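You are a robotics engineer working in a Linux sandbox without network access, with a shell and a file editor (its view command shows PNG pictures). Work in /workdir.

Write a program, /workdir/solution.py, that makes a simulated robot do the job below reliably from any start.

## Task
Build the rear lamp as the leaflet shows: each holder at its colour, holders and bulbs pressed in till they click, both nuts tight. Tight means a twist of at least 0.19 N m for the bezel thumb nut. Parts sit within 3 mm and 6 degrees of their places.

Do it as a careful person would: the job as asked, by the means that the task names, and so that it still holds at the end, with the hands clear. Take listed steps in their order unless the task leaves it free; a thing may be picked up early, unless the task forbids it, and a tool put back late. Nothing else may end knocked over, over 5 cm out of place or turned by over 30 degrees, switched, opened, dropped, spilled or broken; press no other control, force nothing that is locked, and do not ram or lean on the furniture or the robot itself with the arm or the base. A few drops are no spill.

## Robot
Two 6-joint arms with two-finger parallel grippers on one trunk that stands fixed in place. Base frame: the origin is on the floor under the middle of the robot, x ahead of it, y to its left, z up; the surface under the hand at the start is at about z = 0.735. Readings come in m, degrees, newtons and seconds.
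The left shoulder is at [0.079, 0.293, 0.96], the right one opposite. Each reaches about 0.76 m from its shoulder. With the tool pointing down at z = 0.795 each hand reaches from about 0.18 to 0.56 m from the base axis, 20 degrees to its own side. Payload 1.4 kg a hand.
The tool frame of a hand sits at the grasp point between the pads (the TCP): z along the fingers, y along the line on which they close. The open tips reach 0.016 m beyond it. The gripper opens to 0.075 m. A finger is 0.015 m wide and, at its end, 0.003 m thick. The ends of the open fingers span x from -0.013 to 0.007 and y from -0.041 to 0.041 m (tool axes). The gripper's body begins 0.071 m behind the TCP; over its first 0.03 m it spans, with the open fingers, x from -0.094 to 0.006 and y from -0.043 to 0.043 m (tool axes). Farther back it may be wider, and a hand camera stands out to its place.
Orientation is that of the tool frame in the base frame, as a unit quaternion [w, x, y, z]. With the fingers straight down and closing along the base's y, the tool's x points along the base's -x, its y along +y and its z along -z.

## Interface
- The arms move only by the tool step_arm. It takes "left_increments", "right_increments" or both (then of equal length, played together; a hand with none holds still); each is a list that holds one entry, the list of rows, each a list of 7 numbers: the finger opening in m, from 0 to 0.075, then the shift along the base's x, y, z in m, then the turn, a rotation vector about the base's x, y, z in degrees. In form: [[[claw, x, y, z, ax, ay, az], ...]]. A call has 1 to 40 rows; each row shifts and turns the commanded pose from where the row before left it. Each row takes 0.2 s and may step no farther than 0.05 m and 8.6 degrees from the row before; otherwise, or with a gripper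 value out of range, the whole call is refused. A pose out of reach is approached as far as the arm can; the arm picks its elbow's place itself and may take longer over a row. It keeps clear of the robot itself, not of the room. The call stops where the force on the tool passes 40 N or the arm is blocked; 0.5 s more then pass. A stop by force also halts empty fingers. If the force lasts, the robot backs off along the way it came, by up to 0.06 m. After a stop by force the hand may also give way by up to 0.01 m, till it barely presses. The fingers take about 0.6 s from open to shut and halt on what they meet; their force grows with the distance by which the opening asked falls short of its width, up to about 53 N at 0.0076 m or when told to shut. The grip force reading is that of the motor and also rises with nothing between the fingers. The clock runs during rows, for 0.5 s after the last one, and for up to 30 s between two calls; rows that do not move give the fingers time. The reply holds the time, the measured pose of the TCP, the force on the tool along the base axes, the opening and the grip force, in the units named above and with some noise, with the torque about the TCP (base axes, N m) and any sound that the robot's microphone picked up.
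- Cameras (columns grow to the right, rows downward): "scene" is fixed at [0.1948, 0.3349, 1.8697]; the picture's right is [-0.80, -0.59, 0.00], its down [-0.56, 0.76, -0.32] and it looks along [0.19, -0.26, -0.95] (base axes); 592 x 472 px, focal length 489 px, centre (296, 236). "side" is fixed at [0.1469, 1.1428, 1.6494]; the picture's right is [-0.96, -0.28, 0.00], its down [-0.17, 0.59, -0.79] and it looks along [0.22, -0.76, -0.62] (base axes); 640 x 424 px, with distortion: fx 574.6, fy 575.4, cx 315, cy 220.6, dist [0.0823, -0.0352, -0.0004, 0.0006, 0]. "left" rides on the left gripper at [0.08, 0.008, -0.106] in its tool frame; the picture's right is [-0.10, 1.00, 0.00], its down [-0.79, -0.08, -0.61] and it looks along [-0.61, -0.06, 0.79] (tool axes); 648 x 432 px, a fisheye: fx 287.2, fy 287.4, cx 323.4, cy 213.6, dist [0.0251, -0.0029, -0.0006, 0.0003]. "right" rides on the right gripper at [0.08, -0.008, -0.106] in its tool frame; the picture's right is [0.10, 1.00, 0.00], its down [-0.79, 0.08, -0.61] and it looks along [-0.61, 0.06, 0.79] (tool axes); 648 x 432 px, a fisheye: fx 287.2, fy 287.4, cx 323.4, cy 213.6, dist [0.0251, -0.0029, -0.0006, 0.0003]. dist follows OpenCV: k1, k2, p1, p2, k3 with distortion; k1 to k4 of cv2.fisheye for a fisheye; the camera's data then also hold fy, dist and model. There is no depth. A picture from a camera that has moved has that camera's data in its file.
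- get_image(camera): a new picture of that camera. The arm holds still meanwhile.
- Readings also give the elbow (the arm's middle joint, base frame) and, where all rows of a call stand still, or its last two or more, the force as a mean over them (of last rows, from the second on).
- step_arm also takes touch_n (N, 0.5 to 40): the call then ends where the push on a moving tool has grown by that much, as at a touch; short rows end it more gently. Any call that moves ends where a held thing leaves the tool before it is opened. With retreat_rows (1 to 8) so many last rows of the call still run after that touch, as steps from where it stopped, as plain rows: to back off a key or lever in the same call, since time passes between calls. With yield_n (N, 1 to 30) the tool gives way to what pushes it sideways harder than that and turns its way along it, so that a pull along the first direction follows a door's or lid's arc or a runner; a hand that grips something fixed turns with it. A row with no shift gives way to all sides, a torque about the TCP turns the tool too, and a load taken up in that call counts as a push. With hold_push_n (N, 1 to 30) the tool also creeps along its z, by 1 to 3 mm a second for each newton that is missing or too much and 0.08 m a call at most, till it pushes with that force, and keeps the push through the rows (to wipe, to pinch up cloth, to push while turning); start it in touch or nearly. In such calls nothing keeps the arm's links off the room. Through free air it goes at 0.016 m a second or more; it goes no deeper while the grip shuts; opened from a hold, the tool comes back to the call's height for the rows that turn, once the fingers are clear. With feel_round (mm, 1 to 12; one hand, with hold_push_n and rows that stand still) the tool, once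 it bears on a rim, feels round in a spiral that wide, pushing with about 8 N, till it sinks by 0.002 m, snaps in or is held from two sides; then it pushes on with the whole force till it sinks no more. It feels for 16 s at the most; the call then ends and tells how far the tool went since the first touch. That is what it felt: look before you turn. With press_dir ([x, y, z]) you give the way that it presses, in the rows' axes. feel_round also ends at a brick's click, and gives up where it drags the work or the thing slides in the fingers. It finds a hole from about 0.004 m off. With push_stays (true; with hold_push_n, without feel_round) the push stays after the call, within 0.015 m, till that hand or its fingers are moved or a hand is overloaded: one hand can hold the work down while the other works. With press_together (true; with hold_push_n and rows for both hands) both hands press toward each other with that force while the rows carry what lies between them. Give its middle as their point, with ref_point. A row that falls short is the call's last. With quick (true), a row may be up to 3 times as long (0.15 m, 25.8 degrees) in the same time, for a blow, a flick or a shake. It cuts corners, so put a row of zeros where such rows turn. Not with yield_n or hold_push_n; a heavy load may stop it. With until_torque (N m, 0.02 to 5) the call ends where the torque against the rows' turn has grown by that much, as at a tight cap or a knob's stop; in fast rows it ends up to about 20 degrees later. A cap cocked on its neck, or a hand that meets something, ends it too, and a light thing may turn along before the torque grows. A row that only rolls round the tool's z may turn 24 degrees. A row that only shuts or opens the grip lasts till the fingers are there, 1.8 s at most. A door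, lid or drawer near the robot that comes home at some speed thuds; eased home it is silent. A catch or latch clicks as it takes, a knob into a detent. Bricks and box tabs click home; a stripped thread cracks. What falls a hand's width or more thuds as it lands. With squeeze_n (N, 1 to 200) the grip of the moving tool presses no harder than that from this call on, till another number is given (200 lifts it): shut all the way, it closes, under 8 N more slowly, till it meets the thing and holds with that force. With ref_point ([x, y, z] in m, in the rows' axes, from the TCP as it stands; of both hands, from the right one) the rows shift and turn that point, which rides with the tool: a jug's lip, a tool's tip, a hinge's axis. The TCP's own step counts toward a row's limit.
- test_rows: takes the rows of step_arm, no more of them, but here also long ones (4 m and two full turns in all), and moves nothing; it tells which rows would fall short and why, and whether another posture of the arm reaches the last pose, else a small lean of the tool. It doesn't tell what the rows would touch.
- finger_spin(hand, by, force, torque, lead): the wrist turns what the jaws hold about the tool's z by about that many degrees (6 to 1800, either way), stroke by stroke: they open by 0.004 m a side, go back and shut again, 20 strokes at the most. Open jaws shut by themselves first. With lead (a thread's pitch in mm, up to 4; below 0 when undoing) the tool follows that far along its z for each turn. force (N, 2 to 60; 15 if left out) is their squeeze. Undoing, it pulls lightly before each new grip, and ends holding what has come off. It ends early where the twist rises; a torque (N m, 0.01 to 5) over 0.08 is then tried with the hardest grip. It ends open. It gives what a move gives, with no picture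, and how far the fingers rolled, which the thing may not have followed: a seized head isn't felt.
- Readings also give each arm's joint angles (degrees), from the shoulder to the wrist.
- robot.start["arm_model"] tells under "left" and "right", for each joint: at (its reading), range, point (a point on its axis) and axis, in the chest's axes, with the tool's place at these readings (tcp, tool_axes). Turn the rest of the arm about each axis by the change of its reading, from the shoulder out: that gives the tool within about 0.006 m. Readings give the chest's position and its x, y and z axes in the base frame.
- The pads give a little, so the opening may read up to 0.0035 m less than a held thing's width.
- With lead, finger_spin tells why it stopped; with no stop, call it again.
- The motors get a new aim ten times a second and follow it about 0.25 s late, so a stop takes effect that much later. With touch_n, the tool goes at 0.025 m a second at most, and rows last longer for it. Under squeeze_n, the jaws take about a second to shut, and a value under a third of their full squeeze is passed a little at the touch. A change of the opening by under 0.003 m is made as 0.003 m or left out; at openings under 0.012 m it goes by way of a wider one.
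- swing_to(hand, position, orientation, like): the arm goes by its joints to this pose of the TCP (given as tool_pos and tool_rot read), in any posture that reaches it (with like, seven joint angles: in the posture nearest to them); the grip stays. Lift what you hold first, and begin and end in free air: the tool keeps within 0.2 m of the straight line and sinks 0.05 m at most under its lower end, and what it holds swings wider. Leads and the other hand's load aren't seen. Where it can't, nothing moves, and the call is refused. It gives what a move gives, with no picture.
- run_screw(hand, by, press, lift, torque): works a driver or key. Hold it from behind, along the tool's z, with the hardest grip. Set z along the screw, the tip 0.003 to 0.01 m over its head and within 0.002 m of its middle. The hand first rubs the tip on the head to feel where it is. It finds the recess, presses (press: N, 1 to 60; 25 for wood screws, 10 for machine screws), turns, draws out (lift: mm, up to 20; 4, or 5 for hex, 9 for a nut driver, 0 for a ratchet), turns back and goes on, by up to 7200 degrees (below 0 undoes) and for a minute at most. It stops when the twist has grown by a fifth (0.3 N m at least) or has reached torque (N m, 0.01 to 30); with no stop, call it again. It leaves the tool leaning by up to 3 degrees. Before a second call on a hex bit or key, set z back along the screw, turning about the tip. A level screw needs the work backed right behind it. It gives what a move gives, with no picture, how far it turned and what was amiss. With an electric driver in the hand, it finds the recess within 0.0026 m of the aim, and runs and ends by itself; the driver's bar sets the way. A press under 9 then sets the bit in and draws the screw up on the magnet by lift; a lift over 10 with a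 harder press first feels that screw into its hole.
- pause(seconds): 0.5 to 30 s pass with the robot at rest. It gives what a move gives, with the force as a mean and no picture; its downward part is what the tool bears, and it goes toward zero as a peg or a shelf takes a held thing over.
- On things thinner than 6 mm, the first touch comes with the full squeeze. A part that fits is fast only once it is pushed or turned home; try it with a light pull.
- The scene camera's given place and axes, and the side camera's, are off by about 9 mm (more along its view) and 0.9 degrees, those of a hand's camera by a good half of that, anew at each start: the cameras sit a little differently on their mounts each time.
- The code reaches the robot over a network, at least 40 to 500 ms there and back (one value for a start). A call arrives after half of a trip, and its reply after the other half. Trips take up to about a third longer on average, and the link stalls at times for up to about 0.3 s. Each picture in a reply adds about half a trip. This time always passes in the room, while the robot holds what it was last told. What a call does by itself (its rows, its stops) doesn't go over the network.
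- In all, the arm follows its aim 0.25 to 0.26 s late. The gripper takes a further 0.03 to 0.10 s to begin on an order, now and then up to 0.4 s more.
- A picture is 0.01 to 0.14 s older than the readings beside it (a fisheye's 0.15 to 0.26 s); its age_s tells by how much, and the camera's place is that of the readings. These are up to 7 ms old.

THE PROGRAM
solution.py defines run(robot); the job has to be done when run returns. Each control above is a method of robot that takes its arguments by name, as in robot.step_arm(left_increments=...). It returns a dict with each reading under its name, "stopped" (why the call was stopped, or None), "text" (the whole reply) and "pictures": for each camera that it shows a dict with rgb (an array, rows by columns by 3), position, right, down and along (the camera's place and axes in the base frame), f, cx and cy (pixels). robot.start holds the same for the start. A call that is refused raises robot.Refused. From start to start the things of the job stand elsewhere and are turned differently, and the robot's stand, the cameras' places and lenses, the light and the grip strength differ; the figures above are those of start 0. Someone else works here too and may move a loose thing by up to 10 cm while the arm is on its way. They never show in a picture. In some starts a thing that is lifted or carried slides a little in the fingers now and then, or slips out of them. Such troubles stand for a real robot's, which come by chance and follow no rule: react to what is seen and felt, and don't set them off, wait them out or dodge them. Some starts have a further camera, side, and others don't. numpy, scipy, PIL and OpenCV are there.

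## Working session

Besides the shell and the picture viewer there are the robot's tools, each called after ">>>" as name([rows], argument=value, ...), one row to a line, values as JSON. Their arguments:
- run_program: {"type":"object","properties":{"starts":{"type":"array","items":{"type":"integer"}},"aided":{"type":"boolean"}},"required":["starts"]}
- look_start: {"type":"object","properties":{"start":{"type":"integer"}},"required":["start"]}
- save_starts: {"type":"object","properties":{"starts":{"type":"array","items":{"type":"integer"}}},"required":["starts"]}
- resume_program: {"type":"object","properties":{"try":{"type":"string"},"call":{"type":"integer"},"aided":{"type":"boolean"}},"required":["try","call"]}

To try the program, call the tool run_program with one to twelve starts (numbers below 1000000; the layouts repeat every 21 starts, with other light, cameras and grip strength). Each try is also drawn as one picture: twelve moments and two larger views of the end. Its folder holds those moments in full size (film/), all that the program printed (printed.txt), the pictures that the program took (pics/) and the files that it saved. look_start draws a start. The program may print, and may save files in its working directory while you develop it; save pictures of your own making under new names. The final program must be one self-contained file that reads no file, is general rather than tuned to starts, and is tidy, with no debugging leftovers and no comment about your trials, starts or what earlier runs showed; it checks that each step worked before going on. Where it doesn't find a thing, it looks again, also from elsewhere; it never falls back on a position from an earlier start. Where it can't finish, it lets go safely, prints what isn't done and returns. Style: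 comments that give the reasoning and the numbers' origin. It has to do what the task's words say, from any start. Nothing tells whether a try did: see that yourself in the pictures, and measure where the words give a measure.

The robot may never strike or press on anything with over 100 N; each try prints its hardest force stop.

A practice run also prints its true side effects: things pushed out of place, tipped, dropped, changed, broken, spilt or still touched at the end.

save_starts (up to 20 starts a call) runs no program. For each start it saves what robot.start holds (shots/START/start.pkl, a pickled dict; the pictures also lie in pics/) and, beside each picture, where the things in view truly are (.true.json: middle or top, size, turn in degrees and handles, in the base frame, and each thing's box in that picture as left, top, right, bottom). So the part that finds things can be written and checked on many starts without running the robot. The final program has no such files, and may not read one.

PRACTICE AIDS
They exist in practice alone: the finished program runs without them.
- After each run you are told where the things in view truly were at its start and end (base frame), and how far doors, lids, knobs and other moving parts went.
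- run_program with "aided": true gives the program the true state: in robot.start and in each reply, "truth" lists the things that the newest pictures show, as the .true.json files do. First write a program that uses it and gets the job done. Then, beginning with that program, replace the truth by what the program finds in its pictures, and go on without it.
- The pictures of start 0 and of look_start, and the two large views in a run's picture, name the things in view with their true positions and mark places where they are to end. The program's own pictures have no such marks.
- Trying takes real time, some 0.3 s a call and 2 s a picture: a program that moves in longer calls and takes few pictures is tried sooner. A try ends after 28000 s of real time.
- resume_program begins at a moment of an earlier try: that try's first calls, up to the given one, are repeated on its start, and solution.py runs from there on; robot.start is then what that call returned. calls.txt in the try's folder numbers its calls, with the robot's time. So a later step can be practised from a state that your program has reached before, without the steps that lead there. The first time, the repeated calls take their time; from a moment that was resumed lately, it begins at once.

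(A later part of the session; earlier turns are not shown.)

```bash
cd /workdir && cat src/p8_eyes.py; sed -n 1,260p src/p9_job.py
```

```text
# ----------------------------------------------------------------------------------------------
# The work place: getting about in it, and keeping track of what is where
# ----------------------------------------------------------------------------------------------

OTHER = {"left": "right", "right": "left"}
PARK = {hand: Pose([0.30, 0.35 * SIDE[hand], 0.95], lean(0, 0)) for hand in HANDS}

# First views of the left hand (mirrored for the right): bearing from the shoulder, distance, height,
# heading against that bearing, tilt. They see the middle of the table while every joint takes
# several angles, and stay over it, clear of whatever stands at its ends and its back.
FIRST_VIEWS = ((-30, 0.42, 0.87, 90, -30), (-45, 0.40, 0.87, 75, 30), (-40, 0.42, 0.87, 45, 30), (-50, 0.52, 0.90, 45, 20),
               (-35, 0.38, 0.87, 30, 30), (-30, 0.54, 0.87, 30, 20), (-25, 0.50, 0.87, 0, 10), (-5, 0.38, 0.87, 30, -10),
               (0, 0.46, 0.87, -30, 10), (5, 0.48, 0.87, -90, 0))
ACROSS = -np.pi / 2 + span(20 * DEG, 0.7 * DEG)       # long things lie roughly along the table
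DEPTHS = (0.16, 0.79)                                 # the part of the table's depth that the arms reach


class Bench:
    def __init__(self, robot):
        self.rig, self.room = Rig(robot), Room()
        self.arms = self.rig.arms
        self.parked, self.housing, self.bezel = set(), None, None

    def park(self, hand):
        if hand not in self.parked:
            self.travel(hand, PARK[hand], alone=False)
            self.parked.add(hand)

    def travel(self, hand, goal, load=(), alone=True):
        """Takes a hand to a pose by a clear way, with the other one out of the way."""
        if alone:
            self.park(OTHER[hand])
        self.parked.discard(hand)
        opening = self.rig.width(hand) if len(load) else max(self.rig.opening[hand], self.rig.width(hand))
        self.rig.go(hand, *route(self.room, self.arms[hand], self.rig.tool(hand), goal, opening, load))

    def first_views(self, hand):
        """Calibrates a hand's camera on its fingers, over bare table, and takes the first views."""
        rig, arm, side = self.rig, self.arms[hand], SIDE[hand]
        place = np.array([0.27, side * 0.1, 0.86])
        rig.go(hand, Pose(place, lean(arm.bearing(place), -25 * DEG)))
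        fingers, views = [], []
        for opening in (0.03, 0.055, WIDE):
            rig.set_fingers(hand, opening)
            fingers.append(rig.look(hand))
        arm.table_tint = np.median(tint(fingers[-1].smooth())[60:200, 200:450].reshape(-1, 2), 0)
        rig.mount[hand], share = calibrate_mount(fingers)
        log(hand, "mount", share, rig.mount[hand].minus(RECKONED_MOUNT[hand]) / s6)   #D
        for bearing, distance, z, heading, tilt in FIRST_VIEWS:
            place = np.r_[(arm.base + distance * turn(2, side * bearing * DEG)[:, 0])[:2], z]
            rig.go(hand, Pose(place, lean(side * (bearing + heading) * DEG, tilt * DEG)))
            views.append(rig.look(hand))
        rig.go(hand, PARK[hand])
        return views

    def survey(self):
        """Finds the furniture, calibrates the arms on it, and then finds the parts."""
        for hand in HANDS:
            self.rig.go(hand, PARK[hand])
        views = [view for hand in HANDS for view in self.first_views(hand)]
        self.parked, arms = set(HANDS), list(self.arms.values())
        self.housing = calibrate_on_housing(views)
        for view in views:
            view.put(view.reckoned())
        self.bezel = search_flat(views, BEZEL, TABLE + BEZEL_LIES * MM, (0.5, 0.72), (-0.2, 0.2), ACROSS)
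        furniture = [self.housing, self.bezel, search_flat(views, BOARD, TABLE, (0.4, 0.62), (0.2, 0.55), ACROSS),
                     search_flat(views, RACK, TABLE, (0.4, 0.62), (-0.55, -0.2), np.r_[ACROSS, ACROSS + np.pi])]
        fit(views, furniture, arms=arms, reaches=(3, 3, 2))
        rest = Body(REST, flat(*self.bezel.pose.p[:2], TABLE, self.bezel.pose.yaw))
        self.room.bodies, self.room.ends = furniture + [find_leaflet(views, self.bezel), rest], find_table_ends(views)
        log("ends", self.room.ends, [(b.pose.p * 1000, round(b.pose.yaw / DEG)) for b in self.room.bodies])   #D
        self.cover(views, (0.36, 0.69), self.room.ends + [0.09, -0.09])
        fit(views, furniture, arms=arms, reaches=(3, 2))
        log("survey", len(views), np.std([v.tool.minus(v.reckoned()) for v in views], 0) / s6, [float(round(agreement(views[::2], b)[0], 2)) for b in furniture])   #D
        self.take_stock(views, DEPTHS, self.room.ends + [0.02, -0.02])

    def cover(self, views, xs, ys, count=3):
        """Adds views until each place within the bounds shows in several from near by."""
        spaced = lambda ends: np.linspace(*ends, int(np.ceil(np.ptp(ends) / 0.115)) + 1)
        leaflet = next(body for body in self.room.bodies if body.shape is LEAFLET)
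        for point in grid(spaced(ys), spaced(xs), [TABLE + 0.02])[:, [1, 0, 2]]:
            along, behind, _ = leaflet.pose.into(point)
            if behind < -0.02 or abs(along) > 0.23:
                self.look_round(views, point, count)
        return views

    def look_round(self, views, point, count):
        arm, ball = self.arms["left" if point[1] > 0 else "right"], point + 0.03 * np.r_[np.eye(3)[:2], -np.eye(3)[:2]]
        eyes = [view.camera.p for view in views if np.linalg.norm(view.camera.p - point) < 0.27 and view.sees(ball).all()]
        for pose in viewpoints(self.room, arm, point, count - len(eyes), eyes) if len(eyes) < count else ():
            with suppress(NoWay):
                self.rig.opening[arm.hand] = WIDE
                self.travel(arm.hand, pose)
                views.append(self.rig.look(arm.hand))
        return views

    def loose(self):
        return [body for body in self.room.bodies if isinstance(body, Part) and not body.place]

    def fitted(self):
        return [body for body in self.room.bodies if body.place]

    def take_stock(self, views, xs, ys):
        """Replaces what was known of the loose parts within the bounds by what the views show."""
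        gone = [part for part in self.loose() if within(part.middle, xs, ys)]
        self.room.bodies = self.room.others(*gone)
        wanted = {sort: number - sum(isinstance(body, Part) and body.sort == sort for body in self.room.bodies) for sort, number in STOCK.items()}
        dbg.stock(views, self.room.bodies, wanted, xs, ys, gone, globals())   #D
        found = find_parts(views, wanted, self.room.bodies, xs, ys, gone)
        self.room.bodies += found
        for p in found: log("  found", p, p.middle * 1000, "tilt", np.arccos(p.pose.axis[2]) / DEG, "merit", p.merit, *[(p.middle - g.middle) * 1000 for g in gone if g.sort == p.sort][:1])   #D
        return found

    def register(self, views):
        """Lines fresh views up on the furniture near them, which may itself have crept a little."""
        near = [body.expect_level(1 * MM, 0.3 * DEG) for body in self.room.bodies if body.shape in (HOUSING, BOARD, RACK)
                and any(body.distance(view.camera.p) < 0.25 for view in views)]
        near = [body for body in near if agreement(views, body, self.room.bodies)[0] > 0.15]
        if near:
            fit(views, near, self.room.bodies, (3, 2))
        self.ride()

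    def ride(self):
        for body in self.fitted():
            body.pose = self.housing.pose @ body.place

    def search(self, centre, half):
        """Looks afresh at a square of the table."""
        xs = np.clip(centre[0] + np.array([-half, half]), *DEPTHS)
        ys = np.clip(centre[1] + np.array([-half, half]), *(self.room.ends + [0.02, -0.02]))
        views = self.look_round([], centre, 4) if half < 0.06 else self.cover([], xs + [0.04, -0.04], ys + [0.04, -0.04], 4)
        self.register(views)
        found = self.take_stock(views, xs, ys)
        for p in found[:1]: [snap(f"insp{i}", v, [p], self.room.bodies, p.middle, 50) for i, v in enumerate(views_of(views, p.middle, 0.01, 2))]   #D
        return found

    def find(self, sort, last, skip=0):
        """A loose part of this sort near the place `last`, just seen from close by. It is looked for where
        it is known to be, then round there (someone may have moved it by 0.1 m), then all over the table."""
        for half in (0.14, 0.14, 1.0, None):
            known = sorted((part for part in self.loose() if part.sort == sort), key=lambda part: np.linalg.norm(part.middle - last))
            if known:
                last = known[0 if self.housing.distance(known[0].middle) < 0.05 else skip % len(known)].middle
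                found = [part for part in self.search(last, 0.045) if part.sort == sort]
                if found:
                    return min(found, key=lambda part: np.linalg.norm(part.middle - last))
            if half and (known or half > 0.5):
                self.search(last, half)
        raise Missing(f"no {sort[1]} {sort[0]} is to be found")

    def find_plate(self, body, spread, heights=(0,)):
        """Finds the housing or the bezel at one of these heights (mm): first where it was, then up to
        0.13 m from there. Returns the views, which are aimed `spread` to either side of its middle."""
        old, views, others = body.pose, [], self.room.others(body)
        for half, turning, enough in ((0.015, 4 * DEG, 0.38), (0.13, 40 * DEG, 0.3)):
            for x, y in grid(span(half, 0.12), span(half, 0.12)):
                for side in (-spread, spread):
                    self.look_round(views, old.out([x + side, y, body.shape.middle[2]]), 3)
            if body is not self.housing:
                self.register(views)
            found = []
            for z in sorted(TABLE + np.array(heights) * MM, key=lambda z: abs(z - old.p[2]))[:1 if half < 0.1 else None]:
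                body.pose = search_flat(views, body.shape, z, *(old.p[:2, None] + [-half, half]), old.yaw + span(turning, 0.7 * DEG)).pose
                self.ride()
                fit(views, [body.expect_level(5 * MM, 2 * DEG)], others)
                found.append((agreement(views, body, others)[0], body.pose))
            share, body.pose = max(found, key=lambda f: f[0])
            self.ride()
            log("plate", len(views), share, body.pose.p * 1000, body.pose.yaw / DEG, np.std([v.tool.minus(v.reckoned()) / s6 for v in views], 0))   #D
            if share > enough:
                return views
        body.pose = old
        self.ride()
        raise Missing(f"the {'housing' if body is self.housing else 'bezel'} is not to be found")

    def sight(self, hand, bodies, view=None, hidden_by=()):
        """Finds from one picture where the tool is against these bodies, and how well the first shows."""
        view, others = view or self.rig.look(hand), [*self.room.bodies, *hidden_by]
        view.put(self.rig.tool(hand))
        before = self.rig.tool(hand).inv() @ bodies[0].pose   #D
        shifts = grid(span(12 * MM, 1 * MM), span(12 * MM, 1 * MM), [0])
        score = sum(support([view], body, shifts, others) for body in bodies) - 0.003 * np.linalg.norm(shifts, axis=1) / MM
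        view.put(view.tool.shifted(-shifts[score.argmax()]))
        fit([view], bodies, others, (3, 2))
        self.rig.trust(view)
        self.ride()
        share, count = agreement([view], bodies[0], others)
        log("sight", "q", view.q / DEG, share, count, "drift", self.rig.drift[hand] / s6, "moved in tool", (view.tool.inv() @ bodies[0].pose).minus(before) / s6)   #D
        snap("sight", view, [*bodies, *hidden_by], others, view.tool.out([0, 0, 0.035]), 110)   #D
        return share


# ----------------------------------------------------------------------------------------------
# The job
# ----------------------------------------------------------------------------------------------

SHOWS = 0.3                     # least share of a body's edges that a picture has to bear out
Step = namedtuple("Step", "sort x")
STEPS = ([Step(("holder", colour), x) for colour, x in SOCKETS.items()]             # in the leaflet's order
         + [Step(("cup", "grey"), x) for x in SOCKETS.values()]
         + [Step(("bulb", colour), x) for colour, x in zip(("amber", "clear", "clear", "clear"), SOCKETS.values())]
         + [Step(("lens", colour), x) for colour, x in zip(("amber", "red", "red", "clear"), SOCKETS.values())]
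         + [Step(("bezel", "grey"), 0)] + [Step(("nut", "brass"), x) for x in STUDS])
END = Step(("check", "last"), 0)
CLICKING = ("holder", "bulb")
TIGHT = 0.19                    # N m, from the task
# Where a hole is tried: the pictures give it within about a millimetre, and it takes from as far.
SEEK = np.concatenate([turn(2, 2 * np.pi * (np.arange(n) + r) / n)[..., 0] * r * MM for r, n in ((0, 2), (1.3, 4), (2.5, 6))])


class Load:
    """A body in a hand: its pose in the tool's frame as it was taken, and as it was last seen."""

    def __init__(self, body, grip, taken, lag):
        self.body, self.grip, self.taken, self.held = body, grip, taken, taken
        self.lag = lag                   # of the arm's joints, before the load last touched anything

    @property
    def skin(self):
        return self.held.out(self.body.skin)

    def tool_for(self, place):
        return place @ self.held.inv()

    def fitted(self, view, guess, start):
        tool, body = view.tool, self.body
        body.pose = tool @ guess
        body.expect([1 * MM, 0.4 * MM, 1 * MM], [1 * DEG, 1.5 * DEG, 1 * DEG], tool.R).pose = tool @ start
        fit([view], [body], view_sd=FIXED, reaches=(3, 2))
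        view.put(tool)
        return agreement([view], body)[0], tool.inv() @ body.pose

    def follow(self, view):
        """Finds the body between the fingers. The pads hold it on their middle plane, in which it
        may slide and turn. One camera hardly sees a slide along its line of sight, so there it is
        taken to have gone the way its weight pulls; and only a much better fit is believed."""
        body, tool, centre = self.body, view.tool, self.held.out(self.grip.hold.out([0, 0, TIP / 2]))
        share, held = self.fitted(view, self.taken, self.held)
        slides, tries = np.arange(-3, 13, 0.75)[:, None] * MM * unit(-tool.R[2] * [1, 0, 1]), []
        for pitch in span(24 * DEG, 4 * DEG):
            turned = Pose(centre, turn(1, pitch)) @ Pose(-centre) @ self.held
            body.pose = tool @ turned
            score = support([view], body, slides @ tool.R.T) - 0.003 * (np.linalg.norm(slides, axis=1) / MM + abs(pitch) / DEG)
            tries.append((score.max(), turned.shifted(slides[score.argmax()])))
        start = max(tries, key=lambda t: t[0])[1]
        if np.linalg.norm(start.p - held.p) > 1.5 * MM:
            better, slid = self.fitted(view, start, start)
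            log("SLID?", share, better, slid.minus(self.held) / s6)   #D
            if better > max(share + 0.15, 0.5):
                log("SLID")   #D
                share, held, self.taken = better, slid, start
        self.held, body.pose = held, tool @ held
        log("in hand", share, self.held.minus(self.taken) / s6, dbg.truth(body, tool))   #D
        return share


class Job(Bench):
    def __init__(self, robot):
        super().__init__(robot)
        self.loads = {}                  # by hand
        self.placed = {}                 # what has gone into the lamp, by step

    # ---- handling --------------------------------------------------------------------------

    def lower(self, hand, goal, heights):
        """Comes down in steps, each of which makes up for what the last one missed."""
        for height in heights:
            self.rig.line(hand, goal.shifted(way_out(goal) * height * MM), 8 * MM if height > 10 else 4 * MM)
        log("   lowered", heights[-1], self.rig.tool(hand).minus(goal.shifted(way_out(goal) * heights[-1] * MM)) / s6, "lag", self.rig.lag(hand) / DEG)   #D

    def rise(self, hand, height):
        """Goes up by this much, or as far as the arm reaches."""
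        tool = self.rig.tool(hand)
        way = [pose for pose in between(tool, tool.shifted(way_out(tool) * height), 5 * MM) if self.arms[hand].slack(pose) > -2 * DEG]
        if way:
            self.rig.line(hand, way[-1], 6 * MM)

    def reach_for(self, body, grip, alone=True):
        """Brings the open fingers round a body, looking twice on the way that it is still there."""
        hand, goal = grip.hand, lambda: body.pose @ grip.hold
        self.travel(hand, goal().shifted(way_out(goal()) * 55 * MM), alone=alone)
        self.rig.opening[hand] = grip.opening
        for heights in ((42,), (22,)):
            self.lower(hand, goal(), heights)
            if isinstance(body, Part):
                body.expect([1.5 * MM, 1.5 * MM, 0.3 * MM], [1 * DEG] * 3)
            else:
                body.expect_level(2 * MM, 1 * DEG)
            if self.sight(hand, [body]) < SHOWS:
                raise Trouble("the thing is no longer where it was")
        self.hover(hand, goal(), 11 * MM)
        self.lower(hand, goal(), (4, 0))
        if (self.rig.tool(hand).p - goal().p)[2] > 2 * MM:
            self.lower(hand, goal(), (0,))
        if (self.rig.tool(hand).p - goal().p)[2] > 3 * MM:
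            raise Trouble("the hand has met something on its way down")

    def shut(self, body, grip, squeeze):
        hand = grip.hand
        self.rig.set_fingers(hand, 0, squeeze_n=squeeze)
        self.rig.set_fingers(hand, 0)
        log("shut", self.rig.width(hand) / MM, "of", grip.width / MM, self.rig.reply[hand + "_grasp_force"], self.rig.tool(hand).minus(body.pose @ grip.hold) / s6)   #D
        self.loads[hand] = Load(body, grip, self.rig.tool(hand).inv() @ body.pose, self.rig.lag(hand))
        if not self.holds(hand):
            raise Trouble("the fingers did not get a proper hold")
        return self.loads[hand]

    def holds(self, hand):
        """The pads give by up to 3.5 mm (task sheet)."""
        return -5 * MM < self.rig.width(hand) - self.loads[hand].grip.width < 2.5 * MM

    def pick_up(self, body, grip, squeeze):
        self.reach_for(body, grip)
        load = self.shut(body, grip, squeeze)
        load.taken = load.held = load.taken.shifted(-EY * load.taken.out(grip.hold.p)[1])       # the pads centre it
        self.room.bodies.remove(body)
        self.rise(grip.hand, 45 * MM)
        self.check_load(grip.hand)
        return load

    def check_load(self, hand):
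        view = self.rig.look(hand)
        shown = self.holds(hand) and self.loads[hand].follow(view) > 0.2
        snap("hand", view, [self.loads[hand].body], (), view.tool.out([0, 0, 0.01]), 90)   #D
        if not shown:
            raise Trouble("the thing has slipped in the fingers")
        return view

    def let_go(self, hand):
        """Opens as far as there is room, and leaves upward."""
        rig, load = self.rig, self.loads.pop(hand)
        tool = rig.tool(hand)
        load.body.pose = tool @ load.held
        openings = np.minimum(load.grip.width + np.array([20 * MM, 14 * MM, LET_GO]), WIDE)
        rig.set_fingers(hand, next((w for w in openings if self.room.clearance(rig.arms[hand], stack([tool]), w, without=[load.body])[0] > 3 * MM), openings[-1]))
        if load.body not in self.room.bodies:
            self.room.bodies.append(load.body)
        self.rise(hand, 40 * MM)

    def set_down(self, hand, place):
        load = self.loads[hand]
        self.travel(hand, load.tool_for(place.shifted(EZ * 35 * MM)), load.skin)
        self.check_load(hand)
        self.lower(hand, load.tool_for(place), (15, 6, -1))
        self.let_go(hand)

    def recover(self):
        """Frees the hands after a step has gone wrong, and lifts them clear."""
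        for hand in HANDS:
            load = self.loads.get(hand)
            if load and load.body in self.room.bodies:         # it has not been lifted, or it is in the lamp
                self.ease(hand)
                self.let_go(hand)
            elif load:
                self.rig.set_fingers(hand, 0)
                if self.rig.width(hand) > 4 * MM:
                    self.rise(hand, 15 * MM)
                    self.lay_aside(hand)
                else:                                          # lost: it will be looked for straight below
                    body, pose = self.loads.pop(hand).body, self.rig.tool(hand) @ load.held
                    body.pose = pose.shifted(-EZ * (pose.out(body.skin)[:, 2].min() - TABLE))
                    self.room.bodies.append(body)
            if lowest(stack([self.rig.tool(hand)]), WIDE)[0] < OVER_PARTS:
                self.rise(hand, 30 * MM)

    def lay_aside(self, hand):
        """Sets whatever is in the hand down on bare table, just as it hangs."""
        load, arm, tool = self.loads[hand], self.arms[hand], self.rig.tool(hand)
        R = turn(2, SPINS) @ tool.R @ load.held.R
        lows = Pose(R=R).out(load.body.skin)[..., 2].min(1)
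        places = Pose(free_spot(self.room, [arm]) - (R @ load.body.shape.middle) * [1, 1, 0] - EZ * lows[:, None], R)
        places = bezel_spots(self.room, [arm], self.bezel)[0] if load.body is self.bezel else places
        goals = load.tool_for(places)
        goals = goals.shifted(EZ * max(0, 1 * MM - lowest(goals, load.grip.width).min()))
        for k in np.argsort(self.room.strain(arm, goals.shifted(EZ * 3 * MM), load.grip.width))[:8]:
            with suppress(NoWay):
                self.travel(hand, goals[k].shifted(EZ * 35 * MM), load.skin)
                self.lower(hand, goals[k], (15, 6, 1))
                break
        else:                            # with no way to such a place, straight down till it touches
            below = tool.shifted(-EZ * lowest(stack([tool]), load.grip.width, load.skin)[0])
            self.rig.play({hand: [self.rig.command_for(hand, pose, 0) for pose in between(tool, below, 4 * MM)]}, touch_n=7)
        self.let_go(hand)

    # ---- the housing -----------------------------------------------------------------------

    def bring_housing(self):
        """Where it lies, the arms cannot press straight down on the sockets. Both hands carry it
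        by its posts to the place between them that each reaches from end to end."""
        rig, housing, home = self.rig, self.housing, self.clear_home()
        posts = [self.post_grip(hand, home) for hand in HANDS]
        for grip in posts:
            self.reach_for(housing, grip, alone=grip is posts[0])
        loads = [self.shut(housing, grip, 200) for grip in posts]
        stops = [housing.pose, housing.pose.shifted(EZ * 55 * MM), home.shifted(EZ * 55 * MM), home.shifted(EZ * 8 * MM), home]
        for start, goal, pace in zip(stops, stops[1:], (6 * MM, 12 * MM, 6 * MM, 2 * MM)):
            stopped = rig.play({load.grip.hand: [rig.command_for(load.grip.hand, load.tool_for(pose), load.lag)
                                                 for pose in between(start, goal, pace) + [goal]] for load in loads})
            log("carry", [rig.tool(l.grip.hand).minus(l.tool_for(goal))[:3] / MM for l in loads], [rig.width(h) for h in HANDS])   #D
            if stopped:                  # a hand has lost its hold: set the housing down where it is
                now = rig.tool(loads[0].grip.hand) @ loads[0].held
                home = flat(*now.p[:2], TABLE, now.yaw)
                rig.play({load.grip.hand: [rig.command_for(load.grip.hand, load.tool_for(pose), load.lag)
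                                           for pose in between(now, home.shifted(EZ * 10 * MM), 4 * MM)] for load in loads})
                break
        for hand in HANDS:
            rig.set_fingers(hand, 40 * MM)
        self.loads, housing.pose = {}, home
        self.ride()
        for hand in HANDS:
            self.rise(hand, 65 * MM)

    def clear_home(self):
        """Chooses the place for the housing, and takes away any part that lies there."""
        homes = [flat(x, y, TABLE, np.sign(self.housing.pose.yaw) * np.pi / 2) for x, y in grid([0.30, 0.29, 0.28, 0.31, 0.27], [0, -0.015, 0.015])]
        gap = lambda home, body: Body(HOUSING, home).distance(body.pose.out(body.skin)).min()
        free = [min(gap(home, body) for body in self.room.others(self.housing, *self.fitted())) for home in homes]
        home = homes[np.argmax(np.minimum(free, 30 * MM))]
        log("home", home.p, np.array(free) / MM)   #D
        for part in [part for part in self.loose() if gap(home, part) < 10 * MM]:
            hand, _, place = self.take(self.find(part.sort, part.middle), None, 3)
            self.set_down(hand, place)
        return home

    def post_grip(self, hand, home):
        housing, arm = self.housing, self.arms[hand]
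        x = max(STUDS, key=lambda x: SIDE[hand] * housing.pose.out([x * MM, 0, 0])[1])
        holds = grips(np.array([x, 0, 37]) * MM, 9 * MM, span(50 * DEG, 10 * DEG) - housing.pose.yaw, span(40 * DEG, 5 * DEG))
        cost, opening = taking(self.room, arm, housing, holds, 18 * MM)
        k = np.argmin(cost + self.room.strain(arm, home @ holds, 30 * MM, [housing, *self.fitted()]))
        if not np.isfinite(cost[k]):
            raise Trouble("the housing's posts are out of reach")
        return Grip(hand, holds[k], 18 * MM, opening[k])

    def inspect_lamp(self):
        """Makes sure that the housing is where both arms can work on it, and that the parts which
        only lie in it are still in their places."""
        views = self.find_plate(self.housing, 0.07)
        x, y, _ = self.housing.pose.p
        if not (0.255 < x < 0.33 and abs(y) < 0.05 and abs(self.housing.pose.R[0, 0]) < 0.2 or self.bezel.place):
            self.bring_housing()
            views = self.find_plate(self.housing, 0.07)
        steps = [step for step in STEPS if step in self.placed]
        for step in steps:
            if step.sort[0] == steps[-1].sort[0] and step.sort[0] not in CLICKING:
                self.check_seat(views, step)

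    # ---- round parts -----------------------------------------------------------------------

    def take(self, part, seat, lay_price):
        """Picks a part up. Returns the hand, what it can do with the part in this grip, and where."""
        arms = list(self.arms.values())
```

```bash
cd /workdir && sed -n 260,600p src/p9_job.py
```

```text
        arms = list(self.arms.values())
        grip = plan_grip(self.room, arms, part, seat, lay_price)
        load, arm = self.pick_up(part, grip, part.kind.squeeze), self.arms[grip.hand]
        grip.hold = load.held.inv()
        _, purpose, place = plan_place(self.room, arm, part, grip, seat, relay_spot(self.room, arms, arm, part, seat), lay_price, leeway=5 * DEG)
        log("purpose", purpose)   #D
        if purpose is None:
            raise Trouble(f"there is no place for the {part} in this grip")
        return grip.hand, purpose, place

    def put_in(self, step, attempt):
        """Takes a part to its seat, by way of the table as often as it has to be gripped anew."""
        seat = flat(step.x * MM, 0, KINDS[step.sort[0]].seat)
        last, skip = self.housing.pose.out(seat.p), attempt // 2
        for lay_price in (7, 15, 30, 60):          # laying it down again and again would lead nowhere
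            part = self.find(step.sort, last, skip)
            if part.stands_in(self.housing.pose @ seat):       # it has fallen in, or was left there half done
                return self.make_fast(step, part, seat)
            hand, purpose, place = self.take(part, self.housing.pose @ seat, lay_price)
            if purpose in ("home", "loose"):
                return self.assemble(step, hand, self.housing.pose.inv() @ place, purpose == "loose")
            self.set_down(hand, place)
            last, skip = place.p, 0
        raise Trouble(f"the {part} does not come to lie so that it can be put in")

    def enter(self, step, body, place):
        """From now on the body counts as part of the lamp."""
        self.placed[step], body.place = body, place
        self.room.bodies = self.room.others(body) + [body]
        self.ride()

    def strike_off(self, step):
        if step in self.placed:
            self.placed.pop(step).place = None

    def line_up(self, hand, place, entry):
        """Brings the load down over its place in the housing's frame, looking twice at both."""
        load = self.loads[hand]
        goal = lambda height: load.tool_for((self.housing.pose @ place).shifted(EZ * height))
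        self.travel(hand, goal(entry + 31 * MM), load.skin)
        for height in (entry + 16 * MM, entry + 7 * MM):
            self.lower(hand, goal(height), (0,))
            view = self.check_load(hand)
            lamp = Body(LAMP if load.body is self.bezel else HOUSING, self.housing.pose).expect_level(1.5 * MM, 0.5 * DEG)
            if self.sight(hand, [lamp], view, [load.body]) < SHOWS:
                raise Trouble("the housing is no longer where it was")
            self.housing.pose = lamp.pose
            self.ride()
        return goal(0)

    def assemble(self, step, hand, place, loosely):
        part, heard = self.loads[hand].body, self.rig.clicks
        kind, entry = part.kind, part.kind.entry - part.kind.seat
        goal = self.insert(hand, self.line_up(hand, place, entry), entry)
        if kind.name == "nut":
            self.slide_down(hand, goal)
        self.enter(step, part, place)
        if kind.name == "nut":
            self.screw(hand)
        elif kind.name in CLICKING and not loosely:
            self.press(hand, goal, heard)
        else:
            self.push(hand, goal.shifted(EZ * 3 * MM * loosely), 2.5)        # a bulb stands 3 mm high till it clicks
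            self.ease(hand)
        self.let_go(hand)
        if kind.name not in CLICKING:
            self.check_seat([self.look_at_lamp(hand)], step)
        elif self.rig.clicks == heard:
            part.pose = (self.housing.pose @ place).shifted(EZ * max(part.pose.p[2] - TABLE - kind.seat, 3 * MM))
            self.make_fast(step, part, place)

    def make_fast(self, step, part, seat):
        """Finishes with a part that stands in its seat: an upright grip presses or screws it home."""
        kind, heard, height = part.kind, self.rig.clicks, max(part.pose.p[2] - TABLE - part.kind.seat, 0)
        self.enter(step, part, seat.shifted(EZ * height))
        if kind.name in (*CLICKING, "nut"):
            holds = grips(EZ * kind.grips[0], kind.bite, SPINS, [0])
            arms = [arm for arm in self.arms.values() if can_finish(arm, kind, part.pose)]
            cost, opening, hand = min([(*taking(self.room, arm, part, holds, kind.width), arm.hand) for arm in arms], key=lambda o: o[0].min())
            grip = Grip(hand, holds[cost.argmin()], kind.width, opening[cost.argmin()], True)
            self.reach_for(part, grip)
            self.shut(part, grip, kind.squeeze)
            if kind.name == "nut":
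                self.screw(hand)
            else:
                self.press(hand, self.rig.tool(hand).shifted(-EZ * height), heard)
                if self.rig.clicks == heard and height > 1.2 * MM:          # else it had clicked before
                    raise Trouble(f"the {part} does not click")
            self.let_go(hand)
        self.enter(step, part, seat)

    def look_at_lamp(self, hand):
        view = self.rig.look(hand)
        self.sight(hand, [self.housing.expect_level(1.5 * MM, 0.5 * DEG)], view)
        return view

    def check_seat(self, views, step):
        """Measures how a part sits, against limits a little inside the task's 3 mm and 6 degrees."""
        body, shifts = self.placed[step], span(12 * MM, 0.75 * MM)[:, None] * EZ
        if step.sort[0] == "nut" and dbg.short(): return   #D
        body.pose = body.pose.shifted(shifts[support(views, body, shifts, self.room.bodies).argmax()])
        body.expect([0.7 * MM, 0.7 * MM, 3 * MM], [3 * DEG] * 3)
        fit(views, [body, self.housing.expect_level(0.5 * MM, 0.2 * DEG)], self.room.bodies, (3, 2))
        off, share = body.pose.minus(self.housing.pose @ body.place), agreement(views, body, self.room.bodies)[0]
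        log("SEAT", *step, off / s6, share)   #D
        snap("seat", views[0], [body], self.room.bodies, body.middle, 70 if body is not self.bezel else 200)   #D
        if share < SHOWS or np.linalg.norm(off[:3]) > 2.5 * MM or np.linalg.norm(off[3:5]) > 5 * DEG:
            self.strike_off(step)
            raise Trouble(f"the {step.sort[0]} does not sit right")
        self.ride()

    def push(self, hand, goal, newtons):
        """Leads the load to where it is with the tool at this pose, and on with this force."""
        load = self.loads[hand]
        stopped = self.rig.push(hand, goal, load.lag, newtons, (goal @ load.held).out(load.body.shape.middle))
        log("   push", ((goal @ load.held).p[2] - TABLE) / MM, newtons, "->", (self.rig.tool(hand) @ load.held).minus(goal @ load.held) / s6, self.rig.force(hand), stopped or "")   #D
        return stopped

    def ease(self, hand):
        """Takes the force off, or the hand would spring down as it opens."""
        self.push(hand, self.rig.tool(hand), 0)

    def insert(self, hand, goal, entry):
        """Feels for the way in, `entry` above the seat. Returns the goal as it has been felt."""
        rig, load = self.rig, self.loads[hand]
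        for offset in SEEK:
            target = goal.shifted(offset)
            self.hover(hand, target, entry + 2.5 * MM)
            load.lag = rig.lag(hand)
            self.push(hand, target.shifted(EZ * (entry - 2 * MM)), 0)
            self.push(hand, target.shifted(EZ * max(entry - 7 * MM, 0)), 9 if load.body.kind.name == "holder" else 2)
            if (rig.tool(hand).p - goal.p)[2] < entry - 3 * MM:
                return goal.shifted((rig.tool(hand).p - goal.p) * [0.5, 0.5, 0] + offset / 2)
            self.push(hand, target.shifted(EZ * (entry + 6 * MM)), 0)
        raise Trouble(f"the {load.body} does not go in")

    def press(self, hand, goal, heard):
        """Presses harder and harder till there is a click beyond those heard; push fits take up to
        25 N (task sheet)."""
        for newtons in (10, 15, 20, 25, 30, 35):
            if self.push(hand, goal, newtons) or self.rig.clicks > heard:
                break
        self.ease(hand)

    def hover(self, hand, goal, height):
        """Each move ends about 0.7 mm off by chance, so it is repeated till it has come out well."""
        for above in (2, 1, 0.5, 0, 0):
            self.rig.line(hand, goal.shifted(EZ * (height + above * MM)), 3 * MM)
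            off = self.rig.tool(hand).p - goal.p - EZ * height
            if np.linalg.norm(off[:2]) < 0.7 * MM and off[2] < 2 * MM:
                break
        log("   hover", above, off / MM)   #D

    # ---- the nuts --------------------------------------------------------------------------

    def slide_down(self, hand, goal):
        """A nut slides down its stud as far as the thread, 5 mm over its seat."""
        for height in (10, 4):
            self.push(hand, goal.shifted(EZ * height * MM), 2)
        if (self.rig.tool(hand).p - goal.p)[2] > 8 * MM:
            self.push(hand, goal.shifted(EZ * 20 * MM), 0)
            raise Trouble("the nut does not slide down its stud")
        self.ease(hand)

    def screw(self, hand):
        """The thread takes about six turns. They are made in strokes of half a turn, with the
        fingers opening only a little in between, since a lens stands 35 mm from the stud."""
        rig, load = self.rig, self.loads[hand]
        kind, centre = load.body.kind, (rig.tool(hand) @ load.held).p
        stroke = stroke_round(self.arms[hand], kind, np.r_[centre[:2], TABLE + kind.seat + 1.5 * MM])
        reached = lambda: np.argmin([np.linalg.norm(pose.minus(rig.tool(hand))[3:]) for pose in stroke])
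        for _ in range(24):
            rig.opening[hand] = NUT_OPENING
            back = [rig.command_for(hand, pose, 0) for pose in stroke[reached()::-1]]
            rig.run({hand: [rig.aim[hand]] * 2 + back + back[-1:]})
            rig.line(hand, stroke[0], 3 * MM)
            if self.twist(hand, stroke) and self.tighten(hand):
                return
            if dbg.short(): return   #D
        raise Trouble("the nut does not get tight")

    def twist(self, hand, poses):
        """One stroke with the hardest grip, bearing down a little. Returns whether the nut has begun
        to resist. The twist is not watched in the first rows, where the joint's friction reverses."""
        rig = self.rig
        path = [rig.command_for(hand, pose.shifted(-EZ * 2 * MM), 0) for pose in poses]
        rig.opening[hand] = 0.0
        rig.run({hand: [rig.aim[hand]] * 3 + path[:3]}, squeeze_n=200)
        log("   regrip", rig.width(hand) / MM, rig.tool(hand).minus(poses[2]) / s6, rig.twist(hand))   #D
        if not self.holds(hand):
            raise Trouble("the nut is no longer between the fingers")
        resists = rig.twist(hand) > 0.18 or rig.play({hand: path[3:] + path[-1:]}, until_torque=0.15) or rig.twist(hand) > 0.18
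        log("   twist", rig.tool(hand).minus(poses[-1]) / s6, rig.reply[hand + "_ft_torque"], rig.force(hand), rig.reply["t"])   #D
        return resists

    def tighten(self, hand):
        """Turns on in small steps till the twist reads twice what the task asks. The wrist's own
        friction accounts for up to 0.1 N m of that, and the fingers slip at about 0.5 N m."""
        rig = self.rig
        start, lag, twists = rig.tool(hand), rig.lag(hand) * [1, 1, 1, 1, 1, 0], [0.0]
        for angle in np.arange(3, 31, 3) * DEG:
            pose = start.nudged(np.r_[-EZ * MM, -EZ * angle])
            if self.arms[hand].slack(pose) < 0 or min(twists[-2:]) > 2 * TIGHT:
                break
            rig.run({hand: [rig.command_for(hand, pose, lag)] * 3})
            twists.append(rig.twist(hand))
        log("   tighten", twists)   #D
        self.ease(hand)
        return min(twists[-2:]) > TIGHT + 0.11

    # ---- the bezel -------------------------------------------------------------------------

    def put_on_bezel(self, step):
        """On the lamp the lenses fill its holes, so it has to be held across its width. An arm can
        do that only near by: from the rest it is first fetched by its middle web."""
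        bezel, arms = self.bezel, self.arms.values()
        for _ in range(2):
            self.find_plate(bezel, 0.1, (0, BOARD_TOP, BEZEL_LIES, POST_TOP, STUD_TOP))
            places = self.housing.pose @ flat(0, 0, POST_TOP * MM) @ Pose(np.zeros((2, 3)), turn(2, [0, np.pi]))
            cost, grip, place = plan_carry(self.room, arms, bezel, ACROSS_BEZEL, 66 * MM, places)
            log("across", cost)   #D
            if np.linalg.norm(bezel.pose.p - places.p[0]) < 2.5 * MM:          # it has fallen into its seat
                return self.enter(step, bezel, self.housing.pose.inv() @ bezel.pose)
            if cost < 8:
                self.pick_up(bezel, grip, 200)
                return self.lay_bezel(step, grip.hand, self.housing.pose.inv() @ place)
            cost, grip, place = plan_carry(self.room, arms, bezel, BY_WEB, 18 * MM, *bezel_spots(self.room, arms, bezel))
            log("web", cost, place and place.p, place and place.yaw / DEG)   #D
            if grip is None:
                break
            self.pick_up(bezel, grip, 200)
            self.set_down(grip.hand, place)
            dbg.keep(self, "bezel staged")   #D
        raise Trouble("the bezel cannot be gripped")

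    def lay_bezel(self, step, hand, place):
        """The studs have 0.75 mm of play in their holes, too little to hit every time. So the bezel
        rests lightly on them and is stirred in widening circles till both its ends have sunk."""
        rig, load, entry = self.rig, self.loads[hand], (STUD_TOP - POST_TOP) * MM
        goal = self.line_up(hand, place, entry)
        self.hover(hand, goal, entry + 3 * MM)
        load.lag = rig.lag(hand)
        self.push(hand, goal.shifted(EZ * (entry - 2 * MM)), 0)
        if not any(self.stir(hand, goal, entry - 9 * MM, radius * MM) < entry - 4.5 * MM for radius in (0, 2, 3, 4, 5)):
            self.push(hand, goal.shifted(EZ * (entry + 10 * MM)), 0)
            raise Trouble("the bezel does not go over the studs")
        felt = goal.nudged(rig.tool(hand).minus(goal) * [1, 1, 0, 0, 0, 1])
        self.enter(step, self.bezel, place)
        for height in (10, 2, -3):
            self.stir(hand, felt, height * MM, 1.5 * MM)
        self.ease(hand)
        self.let_go(hand)
        self.check_seat([self.look_at_lamp(hand)], step)

    def stir(self, hand, goal, height, radius):
        """Two circles at this height over the goal, in which the bezel also swings its ends by about
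        as much. Returns how high its higher end is then."""
        rig, load = self.rig, self.loads[hand]
        steps = [np.r_[radius * np.cos(a), radius * np.sin(a), height, 0, 0, 5 * radius * np.sin(2.5 * a)]
                 for a in np.arange(24 if radius else 1) * np.pi / 6] + [np.r_[0, 0, height, 0, 0, 0]] * 2
        rig.run({hand: [rig.command_for(hand, goal.nudged(step), load.lag) for step in steps]})
        holes = np.outer(STUDS, EX) * MM
        log("   stir", height / MM, radius / MM, ((rig.tool(hand) @ load.held).out(holes) - (goal @ load.held).out(holes)) / MM @ EZ)   #D
        return ((rig.tool(hand) @ load.held).out(holes) - (goal @ load.held).out(holes))[:, 2].max()

    # ---- all of it -------------------------------------------------------------------------

    def undone(self):
        return [step for step in STEPS if step not in self.placed] + [END]

    def work(self):
        """Goes through the steps. The lamp is inspected before each new layer and at the end; after a
        mishap the hands are freed, and both the lamp and the place of the mishap are looked at anew."""
        setbacks, inspected, mishaps = Counter(), None, []
        while True:
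            step = self.undone()[0]
            try:
                self.recover()
                if not self.room.bodies:
                    self.survey()
                    dbg.keep(self, "surveyed")   #D
                elif inspected != step.sort[0]:
                    self.inspect_lamp()
                    inspected = step.sort[0]
                elif mishaps:
                    self.search(mishaps.pop(), 0.11)
                elif step is END:
                    return
                else:
                    dbg.keep(self, f"{STEPS.index(step)} {step.sort} t={self.rig.reply['t']} {dbg.clock()}")   #D
                    self.put_on_bezel(step) if step.sort[0] == "bezel" else self.put_in(step, setbacks[step])
                    self.room.shunned = []
                    dbg.monitor(self)   #D
            except (Trouble, ValueError) as trouble:           # ValueError: a picture gave nothing to fit
                log("TROUBLE", trouble); dbg.trace(trouble); dbg.monitor(self)   #D
                self.strike_off(step)
                setbacks[step] += 3 if isinstance(trouble, Missing) else 1
                if setbacks[step] >= 7:
                    raise Trouble(trouble)
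                tools = [self.rig.tool(hand) for hand in HANDS if hand not in self.parked]
                inspected, mishaps = None, [tool.p for tool in tools[:1]]
                self.room.shunned += tools

    def withdraw(self):
        """Sets down whatever is held and takes both hands away, as far as that can be done."""
        for move in (self.recover, lambda: self.park("left"), lambda: self.park("right")) * 2:
            try:
                move()
            except (Trouble, ValueError) as trouble:
                print("While withdrawing:", trouble)


def run(robot):
    job = Job(robot)
    job = dbg.resume(job, robot)   #D
    if dbg.experiment(job, globals()): return   #D
    try:
        job.work()
        print("The lamp is built.")
    except Trouble as trouble:
        print(f"Stopped, because {trouble}. Not done:", ", ".join(" ".join(sort[::-1]) for sort, _ in job.undone()))
    job.withdraw()
    dbg.finish(job)   #D
```

```bash
cd /workdir && grep -h "sight" runs/029_start*/out.txt | sed -e 's/.*\] sight q//' | awk 'NR%3==0' | cut -c1-190 | head -70; cat tmp/x4a.out tmp/x4b.out | cut -c1-200
```

```text
 [ 23.67  61.38  48.01  69.98   1.2  -46.16] 0.86 453 drift [ 0.2  -0.22 -0.51  0.09 -0.01 -0.02] moved in tool [ 1.85  0.38 -0.09  0.17 -0.08 -0.15]
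 [ 21.46  67.99  44.12  62.07  -0.56 -21.44] 0.85 82 drift [ 0.13 -0.24  0.43 -0.01 -0.01  0.01] moved in tool [-0.24  0.1  -0.14  0.03  0.14  0.12]
 [-19.34  25.58 114.63  39.26   0.19  53.18] 0.98 86 drift [-0.12 -0.16 -0.31 -0.02 -0.01  0.  ] moved in tool [-0.75  0.3  -0.33 -0.36  0.07  0.02]
 [ 53.65  55.99  64.8   57.85   1.6  -71.94] 0.90 593 drift [ 0.25 -0.11  1.15  0.09  0.23  0.01] moved in tool [ 0.06 -0.03  0.46  0.09 -0.09 -0.13]
 [  6.8   23.49 118.37  38.33   0.49  67.08] 0.93 86 drift [-0.29 -0.18 -0.28 -0.01  0.   -0.  ] moved in tool [-0.51 -0.88 -0.24 -0.23 -0.07 -0.03]
 [ 60.47  38.27  97.21  43.45   0.82 101.85] 0.85 536 drift [-0.14  0.   -0.32  0.23  0.07 -0.  ] moved in tool [ 0.58  0.16 -0.19 -0.05  0.07 -0.04]
 [-25.16  39.96 110.8   45.4   31.52 -62.46] 0.91 81 drift [ 0.09 -0.01 -0.12  0.01 -0.    0.01] moved in tool [-0.08 -0.14 -0.08 -0.35 -0.36  0.3 ]
 [  6.93  28.16 116.89  35.27   0.51  57.08] 0.77 87 drift [-0.1   0.04 -0.6   0.    0.01 -0.  ] moved in tool [ 0.18 -0.11 -0.22  0.13 -0.1  -0.1 ]
 [ -0.53  45.29  78.6   55.41   0.86 -58.91] 0.87 81 drift [-0.08 -0.23  0.15 -0.02 -0.    0.  ] moved in tool [ 0.08  0.89 -0.1  -0.06  0.14  0.  ]
 [ 39.71  31.48 109.77  38.92   1.44   2.44] 0.82 334 drift [-0.01 -0.25 -0.2   0.   -0.03 -0.  ] moved in tool [-0.52  0.54 -0.37  0.08 -0.14 -0.08]
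 [-47.24  19.48 121.69  37.78  -1.39 -90.18] 0.73 270 drift [-0.21  0.15 -0.27  0.11  0.1  -0.01] moved in tool [-0.46  1.36 -0.22 -0.15 -0.01  0.01]
 [25.29 58.69 55.21 65.18 -0.09 37.  ] 0.65 153 drift [ 0.05 -0.4  -0.07 -0.05  0.05  0.  ] moved in tool [-0.97  0.85 -0.17  0.87 -1.19 -0.12]
 [-55.04  27.58 110.98  39.92  -0.47 -97.23] 0.77 311 drift [-0.15 -0.11 -0.32  0.14  0.01 -0.01] moved in tool [ 0.56  0.16  0.03 -0.05  0.09 -0.09]
 [ 25.13  70.26  37.83  70.51   0.61 -53.09] 0.71 154 drift [-0.01  0.18 -0.4   0.01 -0.03 -0.  ] moved in tool [ 0.16 -0.43 -0.18  0.46  0.42 -0.05]
 [-61.83  36.09  93.9   47.98   1.5  -90.47] 0.77 319 drift [-0.02  0.04 -0.82  0.12  0.   -0.  ] moved in tool [-0.36  0.73 -0.04 -0.17 -0.01 -0.04]
 [  2.91  27.49 107.68  42.75  -1.61 -53.04] 0.86 315 drift [ 0.23  0.03 -0.16 -0.02 -0.06 -0.02] moved in tool [ 0.46 -1.33 -0.22  0.03  0.02 -0.11]
 [-33.02  35.82 124.85  12.9   39.32 -49.11] 0.92 78 drift [ 0.02 -0.4  -0.17 -0.    0.   -0.02] moved in tool [ 0.9  -0.69  0.69  0.22 -0.04 -0.28]
 [ 54.32  49.05  74.85  54.06  -1.26 -98.72] 0.87 520 drift [ 0.2  -0.38  0.11  0.01  0.06  0.  ] moved in tool [ 1.44  0.63 -0.02 -0.07 -0.06 -0.17]
 [-20.11  39.52  94.43  44.27  -3.14  92.98] 0.63 82 drift [-0.22  0.13 -0.07  0.01  0.01  0.  ] moved in tool [-1.55 -1.35 -0.73  0.34 -0.43 -0.25]
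 [-48.14  22.52 135.21 -10.76  38.44  47.14] 0.91 81 drift [ 0.55  0.43  0.11  0.02 -0.03  0.  ] moved in tool [ 1.15 -0.4  -1.09 -0.15  0.3  -0.14]
 [-17.34  22.65 125.16  30.86  -2.34  92.8 ] 0.89 87 drift [-0.03  0.06 -0.3  -0.    0.01  0.  ] moved in tool [-0.1  -0.38 -0.03  0.15 -0.19 -0.09]
 [-16.07  41.6   85.11  51.67  -2.25  -0.45] 0.90 82 drift [ 0.02 -0.19 -0.35 -0.02 -0.01  0.  ] moved in tool [ 0.52  0.35 -0.76 -0.28  0.14  0.02]
 [ 45.95  28.13 114.13  36.3   -1.36  45.19] 0.86 240 drift [-0.08  0.05 -0.07 -0.04  0.07  0.01] moved in tool [ 0.47  0.17  0.29  0.05  0.11 -0.09]
 [ -46.97   19.27  122.9    37.85   -2.54 -100.96] 0.80 354 drift [-0.9  -0.47  0.43  0.1   0.12 -0.1 ] moved in tool [ 2.58  0.62 -0.68 -0.16  0.04 -0.37]
 [-12.48  58.24  57.06  65.26  -3.14  86.22] 0.71 154 drift [-0.37  0.22 -0.22  0.02  0.08 -0.  ] moved in tool [-0.33 -1.34 -1.08  1.78 -0.2  -0.08]
 [-47.78  39.93  91.31  50.31  -4.17 -10.18] 0.96 147 drift [ 0.28  0.15 -0.17  0.02  0.    0.02] moved in tool [-0.99 -0.61 -0.75  0.03 -0.   -0.05]
 [ -0.47  43.22  90.17  45.76  -2.14 -13.91] 0.75 154 drift [ 0.   -0.06 -0.39  0.03 -0.01  0.  ] moved in tool [-1.1  -0.95 -0.9   0.94  0.16  0.09]
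 [-54.93  49.05  73.75  57.96  -3.29 -17.49] 0.95 166 drift [-0.39 -0.38 -0.64 -0.03  0.03 -0.02] moved in tool [-0.28  1.37 -0.91  0.07 -0.13 -0.24]
 [-52.71  52.93  65.72  63.55  -3.7  100.21] 0.81 290 drift [-0.08  0.75 -0.41  0.02  0.04  0.01] moved in tool [ 0.68 -2.08 -1.21 -0.05 -0.04  0.04]
 [-18.41  48.99  69.81  59.69  -2.24 -46.52] 0.69 63 drift [-0.24  0.6   0.52  0.05  0.    0.  ] moved in tool [-2.24 -0.18  0.43  0.44 -0.31 -0.11]
 [ 54.66  47.38  72.82  57.86  -1.17 -99.33] 0.77 273 drift [-0.2   0.03  0.23  0.01 -0.01  0.01] moved in tool [-1.03  0.7  -0.33 -0.02  0.03  0.04]
 [43.83 51.19 75.   56.69 58.55 94.64] 0.66 102 drift [ 0.05 -0.29  0.59 -0.09  0.08 -0.  ] moved in tool [-0.14 -1.11  0.74 -0.   -0.03 -0.19]
 [ 65.09  45.42  72.93  58.33  -0.87 100.33] 0.47 59 drift [ 0.02  0.39 -0.05  0.04 -0.01  0.  ] moved in tool [ 0.33  0.32  0.26 -0.02  0.01 -0.  ]
 [ 48.31  35.87  91.2   51.6   -0.23 -92.64] 0.83 306 drift [ 0.   -0.11 -0.1   0.06  0.24 -0.01] moved in tool [-0.17  0.92 -0.36 -0.21 -0.2  -0.08]
 [-16.63  68.45  43.3   76.26  -5.53 103.88] 0.59 64 drift [ 0.25 -0.13 -0.78 -0.02 -0.02  0.05] moved in tool [ 0.2   1.3   0.08 -0.19 -0.7   0.91]
 [-30.9   68.88  34.97  60.4  -11.34 -32.95] 0.58 69 drift [-0.89  0.4   0.03 -0.05  0.    0.  ] moved in tool [-2.53  3.77 -0.69 -0.09  1.64  0.08]
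 [  3.27  34.24 129.89  18.44 -38.11  82.12] 0.62 69 drift [ 0.08 -0.09 -0.05 -0.   -0.01  0.03] moved in tool [ 0.09  0.01 -0.06 -0.47  0.03  0.45]
 [-47.98  41.11  79.43  59.61  -3.36  65.62] 0.67 61 drift [ 0.1   0.05 -0.11  0.    0.01 -0.  ] moved in tool [-0.03  0.08 -0.31 -0.1  -0.04  0.04]
 [ -9.37  67.14  48.95  72.25 -17.92  91.66] 0.72 67 drift [-0.09 -0.18 -0.32 -0.01  0.01 -0.06] moved in tool [-0.02 -0.11  0.17  0.68 -0.14 -1.46]
 [  3.16  29.86 131.53  21.46 -38.17  83.42] 0.60 69 drift [ 0.05 -0.28 -0.11 -0.01 -0.    0.02] moved in tool [-1.19  0.19 -0.43 -0.31  0.    0.37]
 [ 22.29  23.85 118.75  45.37  43.3  102.76] 0.64 155 drift [ 0.    0.05  1.2  -0.4   0.09  0.05] moved in tool [-0.17  0.06  0.26  0.38 -0.3   0.  ]
 [ 4.82 62.2  47.34 71.58 -2.75 47.14] 0.82 115 drift [-0.03 -0.13 -0.58  0.03 -0.01 -0.  ] moved in tool [-1.47  0.16 -1.46  0.31  0.77 -0.02]
 [ 12.72  31.33 125.61  12.44 -56.89 -75.31] 0.48 110 drift [-0.38  0.15  0.72  0.03 -0.02 -0.  ] moved in tool [-1.09  0.84  0.05  0.49 -0.67 -0.71]
 [  2.28  17.38 155.45 -44.22 -24.97 -15.81] 0.81 106 drift [-0.54 -0.12  0.32 -0.   -0.01 -0.  ] moved in tool [-1.41  1.34  1.05 -0.05  0.4  -0.14]
 [52.91 70.55 48.89 13.15 27.24 24.71] 0.67 107 drift [-0.18  0.01 -0.26 -0.01  0.01  0.  ] moved in tool [ 0.01 -0.01  0.22  0.07 -0.16 -0.15]
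 [   8.28   35.74  105.27   50.12  -46.54 -103.63] 0.66 103 drift [-0.03 -0.06  0.75 -0.02 -0.01 -0.  ] moved in tool [-0.23  0.14 -0.3   0.22  0.5  -0.37]
106 18 aml 0.91/0.30H rel 0.92/-0.01H cll 0.92/0.00 grc 0.86/0.38H orh 0.87/0.33H reh 0.92/0.40H blh 0.89/0.41H whh 1.00/0.50H brn 0.72/0.32H amb 0.73/0.34H clb 0.59/0.33H []
108 17 aml 0.86/0.00 rel 0.93/0.29H cll 0.89/0.00 grc 0.77/0.35H orh 0.86/0.30 reh 0.91/0.41H blh 0.95/0.44H whh 0.97/0.50H brn 0.77/0.36 amb 0.69/0.35H clb 0.51/0.48 ['reflector cup']
107 18 aml 0.92/0.29H rel 0.90/0.25 cll 0.95/0.00 grc 0.68/0.34H orh 0.84/0.35H reh 0.98/0.37H blh 0.90/0.43H whh 0.98/0.18 brn 0.82/0.29 amb 0.76/0.32H clb 0.55/0.33H []
```

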